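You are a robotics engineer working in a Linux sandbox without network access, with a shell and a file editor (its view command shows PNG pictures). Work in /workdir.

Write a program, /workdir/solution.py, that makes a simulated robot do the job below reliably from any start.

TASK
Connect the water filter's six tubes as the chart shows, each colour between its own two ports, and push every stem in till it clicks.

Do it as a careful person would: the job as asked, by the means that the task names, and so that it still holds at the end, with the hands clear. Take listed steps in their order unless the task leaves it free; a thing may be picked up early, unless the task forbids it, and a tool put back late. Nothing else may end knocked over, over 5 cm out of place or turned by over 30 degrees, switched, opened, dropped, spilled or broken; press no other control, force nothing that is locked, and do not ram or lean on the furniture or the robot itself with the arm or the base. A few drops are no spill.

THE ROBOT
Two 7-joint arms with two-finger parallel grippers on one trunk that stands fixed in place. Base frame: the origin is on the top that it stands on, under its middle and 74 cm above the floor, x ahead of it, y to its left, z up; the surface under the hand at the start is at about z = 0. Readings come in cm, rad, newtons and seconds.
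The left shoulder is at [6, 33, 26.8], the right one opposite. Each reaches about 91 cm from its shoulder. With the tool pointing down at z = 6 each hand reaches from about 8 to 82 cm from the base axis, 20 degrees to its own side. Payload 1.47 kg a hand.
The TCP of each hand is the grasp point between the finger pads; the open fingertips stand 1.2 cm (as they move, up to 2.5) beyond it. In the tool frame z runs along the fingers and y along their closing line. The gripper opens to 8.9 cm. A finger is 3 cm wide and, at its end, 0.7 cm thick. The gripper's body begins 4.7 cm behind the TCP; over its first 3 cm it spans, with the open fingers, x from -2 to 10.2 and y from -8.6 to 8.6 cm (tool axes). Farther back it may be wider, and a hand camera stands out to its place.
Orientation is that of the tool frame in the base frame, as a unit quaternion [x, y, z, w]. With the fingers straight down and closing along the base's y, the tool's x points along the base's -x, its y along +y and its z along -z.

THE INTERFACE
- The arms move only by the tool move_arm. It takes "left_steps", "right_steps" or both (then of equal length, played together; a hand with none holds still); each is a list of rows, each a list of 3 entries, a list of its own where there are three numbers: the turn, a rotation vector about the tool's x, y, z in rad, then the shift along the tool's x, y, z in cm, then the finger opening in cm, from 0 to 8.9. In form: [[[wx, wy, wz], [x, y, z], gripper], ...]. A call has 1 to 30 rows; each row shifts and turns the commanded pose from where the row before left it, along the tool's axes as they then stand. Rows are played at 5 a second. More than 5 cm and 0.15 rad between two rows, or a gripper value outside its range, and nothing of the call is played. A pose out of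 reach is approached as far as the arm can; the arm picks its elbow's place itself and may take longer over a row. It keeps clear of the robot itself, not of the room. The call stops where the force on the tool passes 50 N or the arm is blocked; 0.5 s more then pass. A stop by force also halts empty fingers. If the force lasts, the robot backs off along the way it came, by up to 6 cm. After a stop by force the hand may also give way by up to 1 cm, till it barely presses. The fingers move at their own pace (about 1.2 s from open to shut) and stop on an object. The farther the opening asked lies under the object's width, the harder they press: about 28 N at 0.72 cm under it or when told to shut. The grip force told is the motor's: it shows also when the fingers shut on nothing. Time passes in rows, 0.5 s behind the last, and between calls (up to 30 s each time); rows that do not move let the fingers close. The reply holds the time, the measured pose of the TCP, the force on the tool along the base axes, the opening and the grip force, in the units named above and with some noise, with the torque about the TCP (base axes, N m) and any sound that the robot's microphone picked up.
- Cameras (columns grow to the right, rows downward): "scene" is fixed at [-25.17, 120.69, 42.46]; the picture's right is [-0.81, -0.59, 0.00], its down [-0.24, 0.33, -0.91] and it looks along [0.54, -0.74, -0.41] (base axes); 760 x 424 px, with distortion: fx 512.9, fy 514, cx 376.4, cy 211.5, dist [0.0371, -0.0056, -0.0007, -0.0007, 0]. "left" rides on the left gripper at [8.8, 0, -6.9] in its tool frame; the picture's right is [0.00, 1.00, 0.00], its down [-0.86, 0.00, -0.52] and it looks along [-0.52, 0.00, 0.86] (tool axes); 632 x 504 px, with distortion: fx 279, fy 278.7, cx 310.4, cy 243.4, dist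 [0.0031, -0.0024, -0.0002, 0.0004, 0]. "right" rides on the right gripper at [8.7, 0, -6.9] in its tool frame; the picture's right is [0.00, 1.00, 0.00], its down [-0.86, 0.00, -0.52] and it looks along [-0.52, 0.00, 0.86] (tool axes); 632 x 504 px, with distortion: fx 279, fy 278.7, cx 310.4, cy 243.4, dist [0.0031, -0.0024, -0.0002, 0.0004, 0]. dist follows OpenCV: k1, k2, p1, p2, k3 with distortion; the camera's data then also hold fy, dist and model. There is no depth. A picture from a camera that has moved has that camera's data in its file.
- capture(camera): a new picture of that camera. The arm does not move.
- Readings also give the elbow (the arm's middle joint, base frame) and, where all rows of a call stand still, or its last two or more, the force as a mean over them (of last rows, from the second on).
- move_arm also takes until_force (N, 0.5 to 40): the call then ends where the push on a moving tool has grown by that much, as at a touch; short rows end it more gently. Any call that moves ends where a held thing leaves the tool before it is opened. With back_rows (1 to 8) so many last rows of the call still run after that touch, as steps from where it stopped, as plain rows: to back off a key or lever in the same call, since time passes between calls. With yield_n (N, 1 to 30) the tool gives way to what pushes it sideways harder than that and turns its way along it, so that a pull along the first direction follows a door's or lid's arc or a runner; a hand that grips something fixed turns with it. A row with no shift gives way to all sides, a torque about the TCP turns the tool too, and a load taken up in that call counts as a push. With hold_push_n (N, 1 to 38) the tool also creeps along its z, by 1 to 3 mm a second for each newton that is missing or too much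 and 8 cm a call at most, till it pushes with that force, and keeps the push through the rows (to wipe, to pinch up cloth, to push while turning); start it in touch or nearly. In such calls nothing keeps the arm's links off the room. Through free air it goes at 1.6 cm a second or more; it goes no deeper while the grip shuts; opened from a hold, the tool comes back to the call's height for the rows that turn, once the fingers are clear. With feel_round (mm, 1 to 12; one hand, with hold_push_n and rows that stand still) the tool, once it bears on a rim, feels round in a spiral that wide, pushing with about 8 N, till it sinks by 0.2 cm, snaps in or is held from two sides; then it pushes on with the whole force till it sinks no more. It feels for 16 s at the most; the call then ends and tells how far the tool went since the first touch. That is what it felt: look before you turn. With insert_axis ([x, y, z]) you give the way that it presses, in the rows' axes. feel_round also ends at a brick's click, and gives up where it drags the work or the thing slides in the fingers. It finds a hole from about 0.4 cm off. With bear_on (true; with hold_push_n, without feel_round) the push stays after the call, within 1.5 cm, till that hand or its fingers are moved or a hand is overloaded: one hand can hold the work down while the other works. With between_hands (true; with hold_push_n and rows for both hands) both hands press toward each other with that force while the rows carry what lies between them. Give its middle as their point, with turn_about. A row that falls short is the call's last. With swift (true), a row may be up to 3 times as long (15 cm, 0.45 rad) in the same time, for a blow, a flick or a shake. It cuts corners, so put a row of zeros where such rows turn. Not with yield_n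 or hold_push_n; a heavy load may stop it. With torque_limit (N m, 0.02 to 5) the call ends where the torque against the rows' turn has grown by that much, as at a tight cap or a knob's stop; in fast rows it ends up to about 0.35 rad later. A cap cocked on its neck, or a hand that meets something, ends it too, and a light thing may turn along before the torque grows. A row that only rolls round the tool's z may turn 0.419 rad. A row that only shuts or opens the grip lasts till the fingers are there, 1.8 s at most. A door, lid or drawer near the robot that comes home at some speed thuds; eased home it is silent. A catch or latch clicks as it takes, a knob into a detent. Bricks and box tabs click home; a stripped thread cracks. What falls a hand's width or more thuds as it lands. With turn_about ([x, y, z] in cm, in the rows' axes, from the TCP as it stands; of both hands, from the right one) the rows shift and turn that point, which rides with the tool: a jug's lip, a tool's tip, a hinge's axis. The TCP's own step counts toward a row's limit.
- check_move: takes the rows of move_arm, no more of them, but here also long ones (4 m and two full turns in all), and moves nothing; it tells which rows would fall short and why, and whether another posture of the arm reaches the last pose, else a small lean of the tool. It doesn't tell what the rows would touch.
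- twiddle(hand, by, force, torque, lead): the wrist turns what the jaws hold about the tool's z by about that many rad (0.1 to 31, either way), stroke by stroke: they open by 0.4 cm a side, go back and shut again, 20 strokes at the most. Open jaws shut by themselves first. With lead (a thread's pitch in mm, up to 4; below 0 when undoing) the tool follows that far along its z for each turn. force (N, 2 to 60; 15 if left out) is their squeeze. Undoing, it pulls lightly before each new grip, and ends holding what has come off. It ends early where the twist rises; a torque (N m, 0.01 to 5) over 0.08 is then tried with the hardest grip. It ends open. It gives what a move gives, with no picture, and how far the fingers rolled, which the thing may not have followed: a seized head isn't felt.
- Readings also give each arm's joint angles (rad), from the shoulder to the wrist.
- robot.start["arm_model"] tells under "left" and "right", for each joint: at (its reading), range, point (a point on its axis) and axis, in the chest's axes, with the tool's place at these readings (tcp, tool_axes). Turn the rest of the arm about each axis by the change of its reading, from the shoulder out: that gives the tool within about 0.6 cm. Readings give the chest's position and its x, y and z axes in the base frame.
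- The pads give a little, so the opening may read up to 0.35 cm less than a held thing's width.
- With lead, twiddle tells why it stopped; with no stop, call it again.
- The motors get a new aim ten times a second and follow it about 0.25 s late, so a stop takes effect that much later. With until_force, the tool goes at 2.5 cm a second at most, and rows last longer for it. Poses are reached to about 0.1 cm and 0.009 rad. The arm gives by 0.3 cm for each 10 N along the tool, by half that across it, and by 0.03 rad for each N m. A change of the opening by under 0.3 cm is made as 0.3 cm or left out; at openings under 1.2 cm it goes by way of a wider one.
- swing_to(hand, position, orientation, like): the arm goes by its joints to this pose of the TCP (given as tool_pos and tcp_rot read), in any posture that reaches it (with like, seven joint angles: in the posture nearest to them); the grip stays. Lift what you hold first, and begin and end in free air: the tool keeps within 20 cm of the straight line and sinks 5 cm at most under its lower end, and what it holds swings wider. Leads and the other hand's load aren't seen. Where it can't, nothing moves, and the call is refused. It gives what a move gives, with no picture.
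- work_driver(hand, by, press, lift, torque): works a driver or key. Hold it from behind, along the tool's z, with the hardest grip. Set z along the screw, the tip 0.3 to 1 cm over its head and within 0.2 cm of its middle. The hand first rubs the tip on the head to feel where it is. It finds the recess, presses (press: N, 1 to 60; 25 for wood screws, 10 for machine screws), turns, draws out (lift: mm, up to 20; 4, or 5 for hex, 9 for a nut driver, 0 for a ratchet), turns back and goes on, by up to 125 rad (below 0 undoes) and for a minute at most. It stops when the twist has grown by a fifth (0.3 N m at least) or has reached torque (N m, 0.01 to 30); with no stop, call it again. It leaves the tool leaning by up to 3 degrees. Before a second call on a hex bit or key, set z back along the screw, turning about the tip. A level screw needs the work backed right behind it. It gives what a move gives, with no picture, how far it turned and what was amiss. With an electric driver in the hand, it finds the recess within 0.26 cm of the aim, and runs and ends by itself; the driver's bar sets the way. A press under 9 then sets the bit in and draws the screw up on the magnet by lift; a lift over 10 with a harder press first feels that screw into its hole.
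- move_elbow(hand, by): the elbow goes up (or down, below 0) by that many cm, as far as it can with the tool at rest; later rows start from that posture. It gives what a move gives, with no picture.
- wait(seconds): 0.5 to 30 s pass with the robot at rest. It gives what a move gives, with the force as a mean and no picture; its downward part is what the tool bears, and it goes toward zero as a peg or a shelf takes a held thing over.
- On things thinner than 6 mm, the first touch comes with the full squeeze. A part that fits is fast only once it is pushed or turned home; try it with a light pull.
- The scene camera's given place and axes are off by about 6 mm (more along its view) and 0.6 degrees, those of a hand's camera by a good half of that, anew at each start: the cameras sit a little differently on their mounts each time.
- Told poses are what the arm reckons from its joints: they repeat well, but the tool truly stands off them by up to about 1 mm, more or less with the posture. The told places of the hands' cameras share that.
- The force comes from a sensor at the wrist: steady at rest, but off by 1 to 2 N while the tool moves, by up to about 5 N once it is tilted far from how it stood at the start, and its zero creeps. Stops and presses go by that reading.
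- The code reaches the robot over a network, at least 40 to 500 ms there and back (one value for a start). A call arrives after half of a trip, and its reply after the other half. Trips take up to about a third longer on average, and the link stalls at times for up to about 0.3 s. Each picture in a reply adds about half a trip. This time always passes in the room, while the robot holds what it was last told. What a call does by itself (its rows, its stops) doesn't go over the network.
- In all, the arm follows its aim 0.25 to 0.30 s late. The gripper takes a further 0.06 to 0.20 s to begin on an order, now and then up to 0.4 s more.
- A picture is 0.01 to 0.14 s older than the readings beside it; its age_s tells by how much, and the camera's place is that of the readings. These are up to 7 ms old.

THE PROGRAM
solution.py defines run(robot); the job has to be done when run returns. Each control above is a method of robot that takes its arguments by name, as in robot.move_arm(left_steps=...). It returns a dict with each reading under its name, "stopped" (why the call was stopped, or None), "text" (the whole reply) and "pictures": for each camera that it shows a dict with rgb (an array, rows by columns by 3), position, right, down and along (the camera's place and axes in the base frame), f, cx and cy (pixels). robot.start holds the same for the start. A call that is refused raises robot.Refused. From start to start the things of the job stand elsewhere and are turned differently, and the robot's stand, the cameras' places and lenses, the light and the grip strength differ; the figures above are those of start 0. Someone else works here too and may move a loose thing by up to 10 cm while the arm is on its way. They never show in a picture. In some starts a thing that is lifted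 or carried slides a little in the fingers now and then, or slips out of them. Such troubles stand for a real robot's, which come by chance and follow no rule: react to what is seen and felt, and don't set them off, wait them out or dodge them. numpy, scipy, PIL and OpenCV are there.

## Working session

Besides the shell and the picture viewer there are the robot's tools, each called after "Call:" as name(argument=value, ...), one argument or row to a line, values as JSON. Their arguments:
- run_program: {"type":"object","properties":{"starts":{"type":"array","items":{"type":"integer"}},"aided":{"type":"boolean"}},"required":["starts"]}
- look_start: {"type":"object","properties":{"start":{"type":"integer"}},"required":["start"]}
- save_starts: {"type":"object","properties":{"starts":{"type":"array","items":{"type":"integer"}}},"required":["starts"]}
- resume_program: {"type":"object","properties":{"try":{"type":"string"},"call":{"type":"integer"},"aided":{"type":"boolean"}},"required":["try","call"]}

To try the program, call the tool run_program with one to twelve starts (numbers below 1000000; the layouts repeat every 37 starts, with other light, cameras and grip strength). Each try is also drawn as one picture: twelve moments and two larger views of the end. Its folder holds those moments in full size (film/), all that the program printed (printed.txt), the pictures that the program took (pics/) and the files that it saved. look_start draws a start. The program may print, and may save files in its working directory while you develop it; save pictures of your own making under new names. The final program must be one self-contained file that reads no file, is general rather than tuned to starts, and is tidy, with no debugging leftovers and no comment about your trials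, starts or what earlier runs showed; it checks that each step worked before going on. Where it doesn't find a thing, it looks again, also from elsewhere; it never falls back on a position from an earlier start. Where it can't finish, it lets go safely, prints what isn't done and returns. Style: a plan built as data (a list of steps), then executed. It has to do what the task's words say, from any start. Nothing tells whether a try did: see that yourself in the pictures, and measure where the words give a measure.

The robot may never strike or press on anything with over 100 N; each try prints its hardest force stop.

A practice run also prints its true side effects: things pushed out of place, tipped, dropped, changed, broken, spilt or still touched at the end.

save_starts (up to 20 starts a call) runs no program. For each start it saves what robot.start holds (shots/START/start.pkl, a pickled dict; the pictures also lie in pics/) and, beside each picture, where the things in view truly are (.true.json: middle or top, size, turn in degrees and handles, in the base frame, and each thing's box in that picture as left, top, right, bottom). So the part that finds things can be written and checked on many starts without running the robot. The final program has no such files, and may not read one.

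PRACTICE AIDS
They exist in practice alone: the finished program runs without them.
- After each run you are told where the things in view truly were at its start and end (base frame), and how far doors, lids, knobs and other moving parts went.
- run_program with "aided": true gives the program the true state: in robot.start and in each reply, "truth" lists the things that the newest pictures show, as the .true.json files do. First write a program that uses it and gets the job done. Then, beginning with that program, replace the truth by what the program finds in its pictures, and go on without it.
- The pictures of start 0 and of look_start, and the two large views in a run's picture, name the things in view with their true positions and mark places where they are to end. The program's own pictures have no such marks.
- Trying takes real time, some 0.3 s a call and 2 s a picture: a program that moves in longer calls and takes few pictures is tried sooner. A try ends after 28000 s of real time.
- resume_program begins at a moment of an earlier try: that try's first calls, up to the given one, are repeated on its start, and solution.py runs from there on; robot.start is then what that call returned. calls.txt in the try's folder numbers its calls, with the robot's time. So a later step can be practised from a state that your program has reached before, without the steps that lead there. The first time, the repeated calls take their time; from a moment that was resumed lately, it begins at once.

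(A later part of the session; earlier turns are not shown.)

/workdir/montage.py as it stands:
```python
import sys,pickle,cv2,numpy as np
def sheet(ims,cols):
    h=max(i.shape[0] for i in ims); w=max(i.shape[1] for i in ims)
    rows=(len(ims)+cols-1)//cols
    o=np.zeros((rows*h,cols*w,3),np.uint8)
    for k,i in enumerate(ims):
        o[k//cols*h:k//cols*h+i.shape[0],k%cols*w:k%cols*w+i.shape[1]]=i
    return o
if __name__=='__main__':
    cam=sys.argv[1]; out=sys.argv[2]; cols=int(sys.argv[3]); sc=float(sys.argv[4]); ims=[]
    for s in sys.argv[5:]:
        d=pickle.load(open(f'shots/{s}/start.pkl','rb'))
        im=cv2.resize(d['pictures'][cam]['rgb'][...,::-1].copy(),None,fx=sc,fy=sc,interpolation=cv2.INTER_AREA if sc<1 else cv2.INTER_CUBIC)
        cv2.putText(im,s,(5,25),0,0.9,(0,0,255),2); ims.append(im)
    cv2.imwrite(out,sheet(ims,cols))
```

```bash
cd /workdir && ls -la . src dev && wc -l src/*.py && cat src/a_head.py src/b_kin.py
```

```text
.:
total 88
drwxr-xr-x  9 agent agent 4096 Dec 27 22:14 .
drwxr-xr-x 22 root  root  4096 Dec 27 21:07 ..
-rw-r--r--  1 agent agent 1142 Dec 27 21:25 an.py
drwxr-xr-x  2 agent agent 4096 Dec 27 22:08 dev
-rw-r--r--  1 agent agent  792 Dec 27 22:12 lib.py
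-rw-r--r--  1 agent agent  760 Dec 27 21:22 montage.py
drwxr-xr-x  2 agent agent 4096 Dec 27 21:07 pics
drwxr-xr-x 13 agent agent 4096 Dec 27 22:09 runs
-rw-r--r--  1 agent agent  534 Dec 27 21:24 sh.py
drwxr-xr-x 39 agent agent 4096 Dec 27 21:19 shots
-rw-r--r--  1 agent agent 4628 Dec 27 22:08 solution.py
drwxr-xr-x  2 agent agent 4096 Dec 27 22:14 src
drwxr-xr-x  3 agent agent 4096 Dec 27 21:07 start0
-rw-r--r--  1 agent agent 2520 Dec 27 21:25 t1.py
-rw-r--r--  1 agent agent  939 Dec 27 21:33 t2.py
-rw-r--r--  1 agent agent 4792 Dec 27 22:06 t3.py
-rw-r--r--  1 agent agent  690 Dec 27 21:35 t4.py
-rw-r--r--  1 agent agent  835 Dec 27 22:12 t5.py
-rw-r--r--  1 agent agent  549 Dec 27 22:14 t6.py
drwxr-xr-x  2 agent agent 4096 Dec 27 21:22 v

dev:
total 56
drwxr-xr-x 2 agent agent 4096 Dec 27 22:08 .
drwxr-xr-x 9 agent agent 4096 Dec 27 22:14 ..
-rw-r--r-- 1 agent agent 3813 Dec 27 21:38 base.py
-rw-r--r-- 1 agent agent 2017 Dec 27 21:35 body.py
-rw-r--r-- 1 agent agent  652 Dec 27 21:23 e1.py
-rw-r--r-- 1 agent agent 1039 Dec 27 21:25 e2.py
-rw-r--r-- 1 agent agent  828 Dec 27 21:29 e3.py
-rw-r--r-- 1 agent agent  774 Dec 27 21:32 e4.py
-rw-r--r-- 1 agent agent 2125 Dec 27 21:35 e5.py
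-rw-r--r-- 1 agent agent 1500 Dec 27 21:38 e6.py
-rw-r--r-- 1 agent agent 1135 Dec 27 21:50 e7.py
-rw-r--r-- 1 agent agent  815 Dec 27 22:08 e8.py
-rw-r--r-- 1 agent agent 1268 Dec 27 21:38 h.py
-rw-r--r-- 1 agent agent 3312 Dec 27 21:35 kin.py

src:
total 48
drwxr-xr-x 2 agent agent 4096 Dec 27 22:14 .
drwxr-xr-x 9 agent agent 4096 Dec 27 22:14 ..
-rw-r--r-- 1 agent agent 3639 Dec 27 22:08 a_head.py
-rw-r--r-- 1 agent agent 4908 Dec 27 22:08 b_kin.py
-rw-r--r-- 1 agent agent 3861 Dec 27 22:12 c_view.py
-rw-r--r-- 1 agent agent 3777 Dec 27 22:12 d_board.py
-rw-r--r-- 1 agent agent 9456 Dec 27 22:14 h_room.py
-rw-r--r-- 1 agent agent 4376 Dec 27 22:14 i_arm.py
  102 src/a_head.py
   97 src/b_kin.py
   80 src/c_view.py
   82 src/d_board.py
  179 src/h_room.py
  100 src/i_arm.py
  640 total
"""Connects the six tubes of the water filter with the left hand.

Lengths are in cm, angles in rad and forces in N. A pose is a 4 x 4 matrix in the base frame.
A plug's frame has its origin at the stem's tip and its z along the stem, outward.
"""
import cv2
import numpy as np
from scipy import ndimage
from scipy.optimize import least_squares
from scipy.spatial import cKDTree
from scipy.spatial.transform import Rotation as Rot

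# The board's ports in its own frame: x toward the chart, y toward the supply.
PORTS = {
    "supply": (3.0, 20.5), "faucet": (-4.0, -20.5), "drain": (6.0, -20.5),
    "sediment in": (-8.6, 12.5), "sediment out": (8.6, 12.5),
    "carbon out": (-8.6, 5.0), "carbon in": (8.6, 5.0),
    "membrane in": (-8.6, -3.8), "membrane waste": (8.6, -1.7), "membrane pure": (8.6, -5.9),
    "polisher in": (-8.6, -12.6), "polisher out": (8.6, -12.6),
}
CARTRIDGES = [(12.5, 2.75), (5.0, 2.75), (-3.8, 3.25), (-12.6, 2.75)]  # y and radius
BOARD_HALF, BOARD_TOP, PORT_TOP, POST_RADIUS, BORE_RADIUS = (12.5, 25.0), 1.1, 6.25, 0.9, 0.345
STEM, PLUG, STEM_RADIUS, SLEEVE_RADIUS, TUBE_RADIUS = 1.6, 4.4, 0.32, 0.7, 0.32
LENGTHS = {"red": 22, "yellow": 18, "green": 18, "blue": 26, "black": 26, "white": 22}
UP = np.array([0.0, 0.0, 1.0])


class Trouble(Exception):
    """A step did not work."""


# ---------------------------------------------------------------- geometry

def unit(v):
    v = np.asarray(v, float)
    return v / np.maximum(np.linalg.norm(v, axis=-1, keepdims=True), 1e-9)


def heading(angle):
    """The level direction at this angle from the base's x."""
    return np.stack([np.cos(angle), np.sin(angle), np.zeros_like(angle)], -1)


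def rotation(vector):
    return Rot.from_rotvec(vector).as_matrix()


def pose(R, p):
    R, p = np.asarray(R, float), np.asarray(p, float)
    T = np.zeros(np.broadcast_shapes(R.shape[:-2], p.shape[:-1]) + (4, 4))
    T[..., :3, :3], T[..., :3, 3], T[..., 3, 3] = R, p, 1
    return T


def frame(origin, z, x):
    """The pose with this z and with its x as near to the given one as can be."""
    z = unit(z)
    y = unit(np.cross(z, x))
    return pose(np.stack(np.broadcast_arrays(np.cross(y, z), y, z), -1), origin)


def shifted(T, v):
    return pose(T[..., :3, :3], T[..., :3, 3] + v)


def place(T, points):
    """Points given in the frames T, in the base frame."""
    return points @ np.swapaxes(T[..., :3, :3], -1, -2) + T[..., None, :3, 3]


def angle_between(a, b):
    return np.arccos(np.clip((unit(a) * unit(b)).sum(-1), -1, 1))


def across(direction):
    """Two directions square to the given one and to each other."""
    direction = np.asarray(direction, float)
    other = np.where(np.abs(direction[..., 2:]) < 0.9, UP, [1.0, 0.0, 0.0])
    first = unit(np.cross(direction, other))
    return first, np.cross(direction, first)


def to_segment(p, a, b):
    """Distance of the points p from the line piece a-b."""
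    ab = b - a
    t = np.clip(((p - a) * ab).sum(-1) / (ab * ab).sum(-1), 0, 1)
    return np.linalg.norm(p - a - t[..., None] * ab, axis=-1)


def to_box(p, low, high):
    """Distance of the points p from a box, below zero inside it."""
    out = np.maximum(np.asarray(low) - p, p - np.asarray(high))
    return np.linalg.norm(np.maximum(out, 0), axis=-1) + np.minimum(out.max(-1), 0)


def resampled(line, step):
    """The same line with its points evenly spaced, about a step apart."""
    along = np.r_[0, np.cumsum(np.linalg.norm(np.diff(line, axis=0), axis=1))]
    at = np.linspace(0, along[-1], max(2, int(round(along[-1] / step)) + 1))
    return np.stack([np.interp(at, along, column) for column in line.T], 1)


# ---------------------------------------------------------------- the arm's build

def turns(axis, angles):
    """Rotation matrices about one axis by many angles."""
    k = np.array([[0, -axis[2], axis[1]], [axis[2], 0, -axis[0]], [-axis[1], axis[0], 0]])
    a = np.asarray(angles)[..., None, None]
    return np.eye(3) + np.sin(a) * k + (1 - np.cos(a)) * (k @ k)


class Kinematics:
    """The left arm's joints and links, for many postures at once."""

    def __init__(self, start):
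        model = start["arm_model"]["left"]
        axes, origin = np.array(start["chest axes"]).T, np.array(start["chest position"])
        self.at = np.array(model["at"])
        self.low, self.high = np.array(model["range"]).T
        self.points = np.array(model["point"]) @ axes.T + origin
        self.axes = np.array([unit(a) for a in model["axis"]]) @ axes.T
        self.tool = pose(Rot.from_matrix(axes @ np.array(model["tool_axes"]).T).as_matrix(),
                         axes @ np.array(model["tcp"]) + origin)

    def forward(self, q):
        """Tool poses, joint points and joint axes of the postures q."""
        n = len(q)
        R, t = np.tile(np.eye(3), (n, 1, 1)), np.zeros((n, 3))
        points, axes = np.empty((n, 7, 3)), np.empty((n, 7, 3))
        for i in range(7):
            points[:, i], axes[:, i] = R @ self.points[i] + t, R @ self.axes[i]
            R = R @ turns(self.axes[i], q[:, i] - self.at[i])
            t = points[:, i] - R @ self.points[i]
        T = np.tile(np.eye(4), (n, 1, 1))
        T[:, :3, :3], T[:, :3, 3] = R, t
        return T @ self.tool, points, axes

    def solve(self, goals, q, rounds=40, ease=0.3):
        """Postures for the goal poses, starting from q, and which of them reach."""
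        q = np.array(q, float)
        for k in range(rounds + 1):
            T, points, axes = self.forward(q)
            turn = Rot.from_matrix(goals[:, :3, :3] @ T[:, :3, :3].transpose(0, 2, 1)).as_rotvec()
            miss = np.c_[(goals[:, :3, 3] - T[:, :3, 3]) / 30, turn]
            if k == rounds:
                return q, np.linalg.norm(miss, axis=1) < 0.006
            J = np.concatenate([np.cross(axes, T[:, None, :3, 3] - points) / 30, axes], 2)
            push = np.maximum(self.low + 0.6 - q, 0) - np.maximum(q - self.high + 0.6, 0)
            push[:, [1, 2]] -= 0.15 * q[:, [1, 2]]
            push *= ease * (k < rounds - 2)
            rest = miss - np.einsum("nij,ni->nj", J, push)
            gram = J.transpose(0, 2, 1) @ J + 0.001 * np.eye(6)
            step = push + (J @ np.linalg.solve(gram, rest[..., None]))[..., 0]
            step /= np.maximum(1, np.abs(step).max(1, keepdims=True) / 0.5)
            q = np.clip(q + step, self.low + 0.08, self.high - 0.08)

    def seeds(self, goals):
        """Elbow-up first guesses for each goal, one for each way to hold the wrist."""
        wrist = goals[:, :3, 3] - 25 * goals[:, :3, 2] - self.points[0]
        heading = -np.arctan2(wrist[:, 1], wrist[:, 0])
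        ways = [(j5, j6, j7) for j5, j6 in ((0, 1.4), (1.6, 1.2), (-1.6, 1.2), (0, -0.6)) for j7 in (-2, 0, 2)]
        q = np.tile([[0, -0.2, 0, 2.1, *w] for w in ways], (len(goals), 1, 1))
        q[:, :, 0] = np.clip(heading, -2.6, 2.6)[:, None]
        return q

    def slack(self, q):
        """How far the nearest joint is from its stop."""
        return np.minimum(q - self.low, self.high - q).min(-1)


FINGERTIP, FINGER_HALF, FINGER_BALLS = 2.5, 1.5, 28


def hand_balls(width):
    """Balls (x, y, z, radius) that fill the hand, in the tool frame, those of the fingers first."""
    w = width / 2
    tip = FINGERTIP - 1.3 * (width / 8.9) ** 3
    balls = []
    for side in (-1, 1):
        balls += [(x, side * (w + 0.35), tip - 0.3, 0.36) for x in (-1.2, -0.4, 0.4, 1.2)]
        balls += [(x, side * (w + 0.35), tip - 0.85, 0.36) for x in (-1.15, 1.15)]
        balls += [(x, side * (w + 0.65), tip - z, 0.68) for x in (-0.85, 0.85) for z in (1.6, 2.6, 3.8, 5.2)]
    for side in (-1, 1):
        balls += [(0, side * (w + 2.4), tip - 5.9, 1.0), (0, side * (0.75 * w + 4.7), tip - 7.4, 1.1)]
        balls += [(x, side * y, -5.8, 1.2) for x in (-1.5, 1.5) for y in (1.4, 4.1)]
        balls += [(0, side * 2.6, -7.8, 3.0), (0, side * 1.9, -10.5, 3.5), (0, side * 1.2, -13.2, 4.0)]
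        balls += [(-4.7, side * 0.8, z, 1.4) for z in (-9.4, -11.3)]
    balls += [(9.4, 0, -8.5, 2.2), (7, 0, -10.4, 0.9), (5, 0, -11.8, 0.9)]
    balls += [(0, 0, -17.3, 4.4), (0, 0, -21, 4.7), (0, 0, -25, 5.2), (0, 0, -29.5, 5.6)]
    return np.array(balls)


def arm_balls(points, axes):
    """Middles and radii of balls along the wrist and the forearm of each posture."""
    elbow, wrist, pivot = points[:, 3], points[:, 5], axes[:, 5]
    middles = [wrist - 4 * pivot, wrist + 4 * pivot] + [wrist + t * (elbow - wrist) for t in (0.25, 0.5, 0.75, 1)]
    return np.stack(middles, 1), np.array([6, 6, 8, 7.5, 7.5, 9])
```

```bash
cd /workdir && cat src/c_view.py src/d_board.py
```

```text
# ---------------------------------------------------------------- pictures

def camera_pose(picture):
    """Where the camera is told to be."""
    return pose(Rot.from_matrix(np.array([picture["right"], picture["down"], picture["along"]]).T).as_matrix(),
                picture["position"])


class View:
    """A picture with the place it was taken from."""

    def __init__(self, picture, width, mount, correction):
        self.rgb = picture["rgb"].astype(np.float32)
        self.focus = np.array([picture["f"], picture["fy"]])
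        self.centre = np.array([picture["cx"], picture["cy"]])
        self.dist = np.array(picture["dist"], float)
        self.told, self.width = camera_pose(picture), width
        self.tool = self.told @ np.linalg.inv(mount)
        self.correct(correction)
        self.open = self.past_hand()

    def past_hand(self):
        """A mask of the pixels that look past the hand's own fingers and body."""
        mask = np.zeros(self.rgb.shape[:2], np.uint8)
        mask[2:-2, 2:-2] = 1
        w = self.width / 2
        tip = FINGERTIP - 1.3 * (self.width / 8.9) ** 3
        parts = [[(x, y, z) for x, z in ((2.5, -4.5), (-2.5, -4.5), (4.2, -7.5)) for y in (-5.6, 5.6)]]
        for side in (-1, 1):
            for near, far, low, high in ((-0.08, 0.8, -1.2, 0.08), (-0.08, 1.45, -6.5, -0.9)):
                parts.append([(x, side * (w + y), tip + z) for x in (-1.6, 1.6) for y in (near, far) for z in (low, high)])
            parts.append([(x, side * (w + y), tip + z) for x in (-1.6, 1.6)
                          for y, z in ((1.3, -3.8), (5.4, -6.4), (5.4, -8.5), (0, -8.5))])
        for corners in parts:
            pixels, _ = self.project(place(self.tool, np.array(corners)))
            cv2.fillConvexPoly(mask, cv2.convexHull(np.round(pixels).astype(np.int32)), 0)
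        return mask.astype(np.float32)

    def correct(self, correction):
        self.pose = self.told @ correction
        self.eye = self.pose[:3, 3]

    def project(self, points):
        """Pixels and depths of points."""
        local = (points - self.eye) @ self.pose[:3, :3]
        depth = np.maximum(local[..., 2], 0.5)
        x, y = np.clip(local[..., 0] / depth, -2, 2), np.clip(local[..., 1] / depth, -2, 2)
        k1, k2, p1, p2, k3 = self.dist
        r2 = x * x + y * y
        radial = 1 + r2 * (k1 + r2 * (k2 + r2 * k3))
        bent = np.stack([x * radial + 2 * p1 * x * y + p2 * (r2 + 2 * x * x),
                         y * radial + p1 * (r2 + 2 * y * y) + 2 * p2 * x * y], -1)
        return bent * self.focus + self.centre, depth

    def shows(self, pixels):
        """Whether the pixels are in the picture and not behind the hand."""
        return sample(self.open, pixels) > 0.99

    def rays(self, pixels):
        """Directions in which the pixels look."""
        matrix = np.array([[self.focus[0], 0, self.centre[0]], [0, self.focus[1], self.centre[1]], [0, 0, 1]])
        flat = cv2.undistortPoints(np.asarray(pixels, float).reshape(-1, 1, 2), matrix, self.dist)[:, 0]
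        return unit(np.c_[flat, np.ones(len(flat))] @ self.pose[:3, :3].T).reshape(np.shape(pixels)[:-1] + (3,))


def sample(image, pixels):
    """The image's values at any array of pixels."""
    flat = np.asarray(pixels, np.float32).reshape(-1, 2)
    padded = np.resize(flat, (-(-len(flat) // 1024), 1024, 2))
    values = cv2.remap(image, padded, None, cv2.INTER_LINEAR, borderMode=cv2.BORDER_REPLICATE)
    return values.reshape((-1,) + image.shape[2:])[:len(flat)].reshape(np.shape(pixels)[:-1] + image.shape[2:])


def level_grid(low, high, step, z):
    """Points on a level plane, as an array of x by y by 3."""
    x, y = np.meshgrid(np.arange(low[0], high[0] + step / 2, step), np.arange(low[1], high[1] + step / 2, step),
                       indexing="ij")
    return np.stack([x, y, np.full_like(x, z)], -1)


# ---------------------------------------------------------------- finding the board

def bore_likeness(view, grid):
    """How much each point of a level grid looks like the middle of an empty port."""
    step = grid[1, 0, 0] - grid[0, 0, 0]
    pixels, _ = view.project(grid)
    grey = sample(view.rgb.mean(2), pixels)
    n = int(round(0.68 / step))
    radius = np.hypot(*np.mgrid[-n:n + 1, -n:n + 1]) * step
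    disc = (radius <= 0.68).astype(np.float32)
    disc /= disc.sum()
    ideal = ndimage.gaussian_filter(np.clip((radius - BORE_RADIUS) / step + 0.5, 0, 1), 0.06 / step)
    ideal = (ideal - (ideal * disc).sum()).astype(np.float32)
    mean = cv2.filter2D(grey, -1, disc)
    spread = np.maximum(cv2.filter2D(grey * grey, -1, disc) - mean * mean, 0) + 9
    likeness = cv2.filter2D(grey, -1, ideal * disc) / np.sqrt(spread * (ideal * ideal * disc).sum())
    return likeness * view.shows(pixels)


def board_pose(x, y, z, yaw):
    return pose(rotation(UP * yaw), [x, y, z])


def port_points(board):
    return place(board, np.array([(x, y, PORT_TOP) for x, y in PORTS.values()]))


def find_board(view):
    """The board's rough pose from one picture that shows all of it, or None."""
    step, layout = 0.1, np.array(list(PORTS.values()))
    grid = level_grid((5, 5), (60, 90), step, PORT_TOP)
    likeness = ndimage.maximum_filter(np.clip(bore_likeness(view, grid), 0, 1) ** 2, 5)
    best = (0, None)
    for yaw in np.radians(np.arange(-25, 25, 0.5)):
        offsets = np.round(layout @ rotation(UP * yaw)[:2, :2].T / step).astype(int)
        total = sum(np.roll(likeness, -offset, (0, 1)) for offset in offsets)
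        i, j = np.unravel_index(total.argmax(), total.shape)
        if total[i, j] > best[0]:
            best = (total[i, j], (*grid[i, j, :2], 0, yaw))
    return np.array(best[1]) if best[0] > 5.5 else None


def find_bore(view, port, reach):
    """The pixel of a port's middle, looked for within reach of where it should be, or None."""
    step, margin = 0.05, 14
    grid = level_grid(port - reach - margin * step, port + reach + margin * step, step, port[2])
    likeness = bore_likeness(view, grid)[margin:-margin, margin:-margin]
    i, j = np.unravel_index(likeness.argmax(), likeness.shape)
    if likeness[i, j] < 0.85 or min(i, j) < 1 or max(i, j) > min(likeness.shape) - 2:
        return None
    finer = [(a - c) / (2 * (a - 2 * b + c)) for a, b, c in (likeness[i - 1:i + 2, j], likeness[i, j - 1:j + 2])]
    return view.project(grid[i + margin, j + margin] + step * np.array([*finer, 0]))[0]


def calibrate(views, rough):
    """The board's pose and the camera's true seat on the hand, from the ports as seen from several sides."""
    values = np.r_[rough, np.zeros(6)]

    def apply(values):
        correction = pose(rotation(values[7:]), values[4:7])
        for view in views:
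            view.correct(correction)
        return board_pose(*values[:4]), correction

    def misses(values):
        ports = port_points(apply(values)[0])
        seen = [view.project(ports[k])[0] - pixel for view, k, pixel in sightings]
        return np.concatenate(seen + [values[2:3] / 0.1, values[4:7] / 1.0, values[7:] / 0.03])

    for reach in (1.5, 0.4):
        ports = port_points(apply(values)[0])
        sightings = [(view, k, find_bore(view, port, reach)) for view in views for k, port in enumerate(ports)]
        sightings = [s for s in sightings if s[2] is not None]
        if len(sightings) < 4 * len(views):
            raise Trouble("too few ports are seen")
        fit = least_squares(misses, values, loss="cauchy", f_scale=reach + 0.1, x_scale="jac")
        values = fit.x
    if np.median(np.abs(fit.fun)) > 0.6:
        raise Trouble("the pictures of the ports do not agree")
    return apply(values)
```

```bash
cd /workdir && cat src/h_room.py src/i_arm.py lib.py sh.py dev/base.py
```

```text
# ---------------------------------------------------------------- what stands in the arm's way

CHART_WIDTH, CHART_HEIGHT, CHART_LEAN = 42.0, 30.4, np.radians(29.6)


def chart_pose(x, y, yaw):
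    """The chart's frame: at the middle of its foot, x up its face and z out of it."""
    return pose(rotation(UP * yaw) @ rotation([0, CHART_LEAN - np.pi / 2, 0]), [x, y, 0.6])


def to_cylinder(radial, axial):
    return np.hypot(np.maximum(radial, 0), np.maximum(axial, 0)) + np.minimum(np.maximum(radial, axial), 0)


def arch(start, start_way, end, end_way, length):
    """A smooth line of this length that leaves start one way and comes to end another."""
    t = np.linspace(0, 1, 41)[:, None]
    lines = [(1 - t) ** 3 * start + 3 * (1 - t) ** 2 * t * (start + pull * start_way)
             + 3 * (1 - t) * t ** 2 * (end - pull * end_way) + t ** 3 * end
             for pull in np.linspace(0.15, 0.9, 31) * length]
    misses = [abs(np.linalg.norm(np.diff(line, axis=0), axis=1).sum() - length) for line in lines]
    return resampled(lines[int(np.argmin(misses))], 0.5)


class Room:
    """The firm things round the board, and the tubes, which give way."""

    def __init__(self, board, chart):
        self.board, self.chart = board, chart
        self.ports = dict(zip(PORTS, port_points(board)))
        self.filled = set()
        self.tubes = {}

    def outlet(self, port):
        """Where the tube leaves a plug that sits in this port."""
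        return self.ports[port] + UP * (PLUG - STEM)

    def distance(self, points):
        """How far the points are from anything firm."""
        local = place(np.linalg.inv(self.board), points)
        x, y, z = np.moveaxis(local, -1, 0)
        found = [z, to_box(local, (-BOARD_HALF[0], -BOARD_HALF[1], -1), (*BOARD_HALF, BOARD_TOP))]
        for middle, radius in CARTRIDGES:
            found.append(to_cylinder(np.hypot(y - middle, z - BOARD_TOP - radius) - radius, np.abs(x) - 7.4))
        for name, (px, py) in PORTS.items():
            top = PORT_TOP + (PLUG - STEM) * (name in self.filled)
            found.append(to_cylinder(np.hypot(x - px, y - py) - POST_RADIUS, z - top))
        half = CHART_WIDTH / 2 + 0.5
        found.append(to_box(place(np.linalg.inv(self.chart), points), (-20, -half, -25), (CHART_HEIGHT + 0.5, half, 0.5)))
        # The next job's parts and its chart, and the robot's middle post.
        found += [to_box(points, low, high) for low, high in (((12, -60, 0), (70, 2.5, 9)), ((44, -60, 0), (70, -1.5, 29)),
                                                             ((-20, -10, 0), (7, 7, 70)))]
        return np.min(found, 0)

    def brushing(self, middles, radii, tubes):
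        """How deep balls reach into the given tubes, summed over the tubes."""
        total = np.zeros(middles.shape[:-2])
        for line in tubes:
            gap = cKDTree(line).query(middles, distance_upper_bound=10)[0] - radii - TUBE_RADIUS
            total += np.clip(0.8 - gap.min(-1), 0, None)
        return total

    def others(self, colour):
        return [line for name, line in self.tubes.items() if name != colour]


class Planner:
    """Judges poses and paths of the hand, and finds postures for them."""

    def __init__(self, kinematics, room):
        self.kinematics, self.room = kinematics, room

    def hand_room(self, poses, width):
        """What the hand has to spare at each pose; the fingers may come closer to things than its body."""
        balls = hand_balls(width)
        gaps = self.room.distance(place(poses, balls[:, :3])) - balls[:, 3]
        return np.minimum(gaps[..., :FINGER_BALLS].min(-1), gaps[..., FINGER_BALLS:].min(-1) - 0.5)

    def hand_brushing(self, poses, width, tubes):
        balls = hand_balls(width)
        return self.room.brushing(place(poses, balls[:, :3]), balls[:, 3], tubes)

    def arm_room(self, q):
        """What the arm has to spare in each posture, from the room and from itself."""
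        T, points, axes = self.kinematics.forward(q)
        middles, radii = arm_balls(points, axes)
        spare = (self.room.distance(middles) - radii).min(-1)
        hand = hand_balls(3.0)[FINGER_BALLS - 2:]
        middles = np.concatenate([place(T, hand[:, :3]), middles[:, :2]], 1)
        radii = np.r_[hand[:, 3], radii[:2]]
        shoulder, pivot, elbow = points[:, None, 0], axes[:, None, 1], points[:, None, 2]
        for a, b, radius in ((shoulder * [1, 1, 0], shoulder, 7.5), (shoulder - 7 * pivot, shoulder + 7 * pivot, 7),
                             (shoulder, elbow, 7)):
            spare = np.minimum(spare, (to_segment(middles, a, b) - radius - radii).min(-1))
        return spare

    def strain(self, q):
        """A price for postures near the joints' stops, near things or with a straight wrist or elbow."""
        slack, spare = self.kinematics.slack(q), self.arm_room(q)
        price = (6 * np.maximum(0.6 - slack, 0) ** 2 + 0.05 * np.maximum(4 - spare, 0) ** 2
                 + 6 * np.maximum(0.4 - np.abs(q[:, 5]), 0) + 3 * np.maximum(0.8 - q[:, 3], 0))
        return np.where((slack < 0.2) | (spare < 0.5), np.inf, price)

    def postures(self, paths, near, lead=0):
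        """For each path of poses: the best postures along it and their price.

        They are sought at the pose numbered lead, and followed from there to both ends.
        """
        seeds = self.kinematics.seeds(paths[:, lead])
        seeds = np.concatenate([seeds, np.tile(near, (len(paths), 1, 1))], 1)
        owner = np.repeat(np.arange(len(paths)), seeds.shape[1])
        q, reached = self.kinematics.solve(paths[owner, lead], seeds.reshape(-1, 7))
        price = np.where(reached, self.strain(q), np.inf)
        track = np.repeat(q[:, None], paths.shape[1], 1)
        steps = [(k, k - 1) for k in range(lead + 1, paths.shape[1])] + [(k, k + 1) for k in range(lead - 1, -1, -1)]
        for k, before in steps:
            live = np.flatnonzero(np.isfinite(price))
            if len(live) == 0:
                break
            q, reached = self.kinematics.solve(paths[owner[live], k], track[live, before], rounds=8, ease=0.15)
            smooth = np.abs(q - track[live, before]).max(1) < 0.9
            price[live] = np.where(reached & smooth, np.maximum(price[live], self.strain(q)), np.inf)
            track[live, k] = q
        price = (price + 0.03 * np.abs(track[:, 0] - near).sum(1)).reshape(len(paths), -1)
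        best = price.argmin(1) + np.arange(len(paths)) * seeds.shape[1]
        return track[best], price.min(1)

    def ranked(self, paths, prices, near, lead=0, batch=40):
        """Yields (price, number, postures) of the paths that the arm can follow, roughly cheapest first."""
        order = [k for k in np.argsort(prices) if np.isfinite(prices[k])]
        found = []
        while order or found:
            if order and (not found or prices[order[0]] < found[0][0] - 0.5):
                some, order = order[:batch], order[batch:]
                tracks, strains = self.postures(paths[some], near, lead)
                found += [(prices[k] + s, k, t) for k, s, t in zip(some, strains, tracks) if np.isfinite(s)]
                found.sort(key=lambda entry: entry[:2])
            else:
                yield found.pop(0)

    def swing_price(self, a, b, width, tubes, lowest):
        """A price for going straight from posture a to b by the joints."""
        q = np.linspace(a, b, int(np.abs(b - a).max() / 0.07) + 2)
        poses = self.kinematics.forward(q)[0]
        for spare, wanted in ((self.hand_room(poses, width), 3), (self.arm_room(q), 2), (poses[:, 2, 3] - lowest, 0)):
            if spare.min() < min(wanted, 0.8 * spare[0] - 0.1, 0.8 * spare[-1] - 0.1):
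                return np.inf
        brushing = self.hand_brushing(poses, width + 2, tubes)
        return np.abs(b - a).max() + 10 * max(0, brushing.max() - max(brushing[0], brushing[-1]))

    def route(self, a, b, width, tubes, lowest=0.0):
        """Postures to pass through from a to b, b last, or None."""
        direct = self.swing_price(a, b, width, tubes, lowest)
        if direct < np.abs(b - a).max() + 0.5:
            return [b]
        ends = []
        for q in (a, b):
            here = self.kinematics.forward(q[None])[0][0]
            moves = [UP * 8, UP * 16, UP * 26, UP * 8 - 8 * here[:3, 2], UP * 20 - 5 * here[:3, 2],
                     UP * 15 + [8, 8, 0]]
            lifted, reached = self.kinematics.solve(shifted(here, np.array(moves)), np.tile(q, (len(moves), 1)), 20)
            ends.append([q] + list(lifted[reached]))
        away = [self.swing_price(a, q, width, tubes, lowest) for q in ends[0]]
        back = [self.swing_price(q, b, width, tubes, lowest) for q in ends[1]]
        best = (direct, [b])
        for p, first in zip(ends[0], away):
            for q, last in zip(ends[1], back):
                high = (p + q) / 2
                high[1:4] = -0.5, 0, 1.6
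                for middle in ([], [high]):
                    stops = [p, *middle, q]
                    if first + last + np.abs(np.diff(stops, axis=0)).max(1).sum() < best[0]:
                        price = first + last + sum(self.swing_price(u, v, width, tubes, lowest)
                                                   for u, v in zip(stops, stops[1:]))
                        if price < best[0]:
                            best = (price, [s for s in stops if s is not a and s is not b] + [b])
        return best[1] if np.isfinite(best[0]) else None


# ---------------------------------------------------------------- moving the arm

def tool_pose(reply, hand="left"):
    return pose(Rot.from_quat(reply[hand + "_tcp_rot"]).as_matrix(), reply[hand + "_tool_pos"])


def rows_through(start, poses, width, stride, turn=0.12):
    """Rows for move_arm that go straight from pose to pose, stride cm at most each."""
    rows = []
    for goal in poses:
        spin = Rot.from_matrix(start[:3, :3].T @ goal[:3, :3]).as_rotvec()
        way = goal[:3, 3] - start[:3, 3]
        n = max(1, int(np.ceil(max(np.linalg.norm(way) / stride, np.linalg.norm(spin) / turn))))
        rows += [[(spin / n).tolist(), (way @ start[:3, :3] @ rotation(spin * k / n) / n).tolist(), width]
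                 for k in range(n)]
        start = goal
    return rows


class Arm:
    """The left arm, its gripper and its camera."""

    def __init__(self, robot):
        self.robot, self.reply = robot, robot.start
        self.kinematics = Kinematics(robot.start)
        self.aim = self.pose
        self.opening = float(np.clip(self.reply["left_width"], 0, 8.9))
        self.mount = np.linalg.inv(self.pose) @ camera_pose(robot.start["pictures"]["left"])
        self.correction = np.eye(4)
        self.sounds = ""

    pose = property(lambda self: tool_pose(self.reply))
    joints = property(lambda self: np.array(self.reply["left_joint angles"]))
    width = property(lambda self: self.reply["left_width"])
    force = property(lambda self: np.array(self.reply.get("left_mean force", self.reply["left_wrist_force"])))

    def call(self, name, **arguments):
        self.reply = getattr(self.robot, name)(**arguments)
        self.sounds += " " + str(self.reply.get("heard", ""))
        return self.reply["stopped"]

    def still(self, n):
        return [[[0, 0, 0], [0, 0, 0], self.opening]] * n

    def glide(self, poses, stride=3.0, turn=0.12, rest=0, **options):
        """Moves straight through the poses. Tells whether it came to the last without a stop."""
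        rows = rows_through(self.aim, poses, self.opening, stride, turn) + self.still(rest)
        for first in range(0, len(rows), 30):
            if self.call("move_arm", left_steps=rows[first:first + 30], **options):
                self.aim = self.pose
                return False
        self.aim = poses[-1]
        if "out of reach" in self.reply["text"]:
            self.aim = self.pose
            return np.linalg.norm(self.pose[:3, 3] - poses[-1][:3, 3]) < 0.3
        return True

    def nudge(self, way, stride=3.0, **options):
        return self.glide([shifted(self.aim, way)], stride, **options)

    def can_glide(self, poses):
        rows = rows_through(self.aim, poses, self.opening, 50, 0.8)
        return "every row is in reach" in self.robot.check_move(left_steps=rows[:30])["text"]

    def swing(self, q, goal=None):
        """Goes by the joints to a posture, or to the goal pose in a posture like it."""
        goal = self.kinematics.forward(q[None])[0][0] if goal is None else goal
        try:
            stopped = self.call("swing_to", hand="left", position=goal[:3, 3].tolist(),
                                orientation=Rot.from_matrix(goal[:3, :3]).as_quat().tolist(), like=q.tolist())
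        except self.robot.Refused:
            return False
        self.aim = self.pose if stopped else goal
        return not stopped

    def grip(self, opening):
        if opening != self.opening:
            self.opening = opening
            self.call("move_arm", left_steps=self.still(1))

    def rest(self, seconds=0.5):
        self.call("wait", seconds=seconds)

    def look(self):
        self.rest()
        picture = self.robot.capture(camera="left")["pictures"]["left"]
        return View(picture, self.width, self.mount, self.correction)

    def viewpoint(self, eye, target, down):
        """Tool poses that put the camera at eye, looking at target, with the picture's foot toward down."""
        along = unit(np.subtract(target, eye))
        return frame(eye, along, np.cross(down, along)) @ np.linalg.inv(self.mount @ self.correction)

    def park_other_hand(self):
        here = tool_pose(self.reply, "right")
        high = pose(here[:3, :3], [here[0, 3] - 4, here[1, 3], 45])
        rows = rows_through(here, [high, pose(here[:3, :3], [30, -32, 45])], 8.9, 4.5)
        self.call("move_arm", right_steps=rows)


import glob,pickle,sys,time,os
for _f in sorted(glob.glob('/workdir/src/[a-y]_*.py')): exec(compile(open(_f).read(),_f,'exec'))
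np.set_printoptions(precision=2,suppress=True,linewidth=200)
from montage import sheet
def tool_of(r): return pose(Rot.from_quat(r['left_tcp_rot']).as_matrix(), r['left_tool_pos'])
def survey(run):
    s=int(run.split('start')[1]); st=pickle.load(open(f'/workdir/shots/{s}/start.pkl','rb'))
    mount=np.linalg.inv(tool_of(st))@camera_pose(st['pictures']['left'])
    V=[];truth=[]
    for name,k,r in pickle.load(open(f'/workdir/runs/{run}/log.pkl','rb')):
        if name!='capture': last=r
        else: V.append(View(r['pictures']['left'],last['left_width'],mount,np.eye(4))); truth.append(r['truth']); V[-1].pic=r['pictures']['left']
    return V,mount,truth
#!/usr/bin/env python3
# sh.py out cols scale files... (file[:x0,y0,x1,y1])
import sys,cv2,os
from montage import sheet
out,cols,sc=sys.argv[1],int(sys.argv[2]),float(sys.argv[3]); ims=[]
for f in sys.argv[4:]:
    f,*c=f.split(':'); im=cv2.imread(f)
    if c: x0,y0,x1,y1=map(int,c[0].split(',')); im=im[y0:y1,x0:x1]
    im=cv2.resize(im,None,fx=sc,fy=sc,interpolation=cv2.INTER_AREA if sc<1 else cv2.INTER_CUBIC)
    cv2.putText(im,os.path.basename(f)[:-4],(3,14),0,0.5,(0,0,255),1); ims.append(im)
cv2.imwrite(out,sheet(ims,cols))
import numpy as np, cv2, pickle, time
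from scipy.spatial.transform import Rotation as Rot
UP=np.array([0,0,1.]); VERB=0
def unit(v):
    v=np.asarray(v,float); return v/np.linalg.norm(v)
def pose(R,p):
    T=np.eye(4); T[:3,:3]=R; T[:3,3]=p; return T
def rv(v): return Rot.from_rotvec(v).as_matrix()
def tool(r,h='left'):
    return pose(Rot.from_quat(r[h+'_tcp_rot']).as_matrix(), r[h+'_tool_pos'])
CAM=pose(np.array([[0,1,0],[-0.8565,0,-0.5163],[-0.5163,0,0.8565]]).T,[8.8,0,-6.9])
def look(eye,at,down):
    z=unit(np.subtract(at,eye)); x=unit(np.cross(down,z)); y=np.cross(z,x)
    return pose(np.array([x,y,z]).T,eye)@np.linalg.inv(CAM)
def rows(A,B,g,ds=4.5,dr=0.14):
    w=Rot.from_matrix(A[:3,:3].T@B[:3,:3]).as_rotvec(); d=B[:3,3]-A[:3,3]
    n=max(1,int(np.ceil(max(np.linalg.norm(d)/ds,np.linalg.norm(w)/dr))))
    return [[(w/n).tolist(),((A[:3,:3]@rv(w*k/n)).T@d/n).tolist(),g] for k in range(n)]
class Dev:
    def __init__(s,robot):
        s.r=robot; s.last=robot.start; s.log=[]; s.g={'left':8.9,'right':8.9}
    def T(s,h='left'): return tool(s.last,h)
    def call(s,name,**k):
        t=time.time(); r=getattr(s.r,name)(**k)
        if 'left_tool_pos' in r: s.last=r
        s.log.append((name,k,r)); return r
    def go(s,B,h='left',g=None,ds=4.5,dr=0.14,fix=1,**k):
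        if g is not None: s.g[h]=g
        for it in range(1+fix):
            R=rows(s.T(h),B,s.g[h],ds,dr)
            for i in range(0,len(R),30):
                r=s.call('move_arm',**{h+'_steps':R[i:i+30]},**k)
                if r['stopped']: print('STOP',r['stopped']); return r
            E=np.linalg.inv(B)@s.T(h); e=np.linalg.norm(E[:3,3]); a=np.linalg.norm(Rot.from_matrix(E[:3,:3]).as_rotvec())
            if VERB: print('go',h,np.round(B[:3,3],1),'err %.2f %.3f'%(e,a),r[h+'_joint angles'],'F',r[h+'_wrist_force'],'w',r[h+'_width'])
            if e<0.2 and a<0.015: break
        return r
    def cap(s,c='left'): return s.call('capture',camera=c)
    def save(s): pickle.dump(s.log,open('log.pkl','wb'))
class Arm:
    def __init__(s,start,h='left'):
        m=start['arm_model'][h]; s.at=np.array(m['at']); s.lo,s.hi=np.array(m['range']).T
        C=np.array(start['chest axes']).T; c=np.array(start['chest position'])
        s.pt=np.array(m['point'])@C.T+c; s.ax=np.array([unit(a) for a in m['axis']])@C.T
        s.T0=pose(Rot.from_matrix(C@np.array(m['tool_axes']).T).as_matrix(),C@np.array(m['tcp'])+c)
    def fk(s,q):
        R=np.eye(3); t=np.zeros(3); P=[];A=[]
        for i in range(7):
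            P.append(R@s.pt[i]+t); A.append(R@s.ax[i])
            Q=cv2.Rodrigues(s.ax[i]*(q[i]-s.at[i]))[0]
            t=t+R@(s.pt[i]-Q@s.pt[i]); R=R@Q
        return pose(R,t)@s.T0,np.array(P),np.array(A)
    def ik(s,T,q,n=60):
        q=np.array(q,float)
        for k in range(n):
            F,P,A=s.fk(q)
            e=np.r_[(T[:3,3]-F[:3,3])/30,cv2.Rodrigues(T[:3,:3]@F[:3,:3].T)[0].ravel()]
            if np.linalg.norm(e)<1e-3: return q
            J=np.r_[np.cross(A,F[:3,3]-P).T/30,A.T]
            dq=J.T@np.linalg.solve(J@J.T+0.002*np.eye(6),e)
            q=np.clip(q+dq*min(1,0.5/np.abs(dq).max()),s.lo+0.05,s.hi-0.05)
        return None
def grasp_pose(c,d,n,phi,tip=2.4,depth=0.6):
    """c: point on plug axis, d: toward stem, n: side from which the hand comes"""
    z=np.sin(phi)*d-np.cos(phi)*n; x=np.cos(phi)*d+np.sin(phi)*n
    A=c-depth*n
    return pose(np.array([x,np.cross(z,x),z]).T,A+1.5*x-tip*z)
def shift(T,v): return pose(T[:3,:3],T[:3,3]+v)
def plugs(r,col=''):
    return [(t['name'][:-10],t['centre'],t['yaw'],t['tilt']) for t in r['truth'] if 'plug' in t['name'] and col in t['name']]
def brief(r):
    skip=('right','chest','left_elbow','left joints','left_tcp_rot','left_joint')
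    print('   ',' | '.join(l for l in r['text'].split('\n') if not l.startswith(skip)))
```

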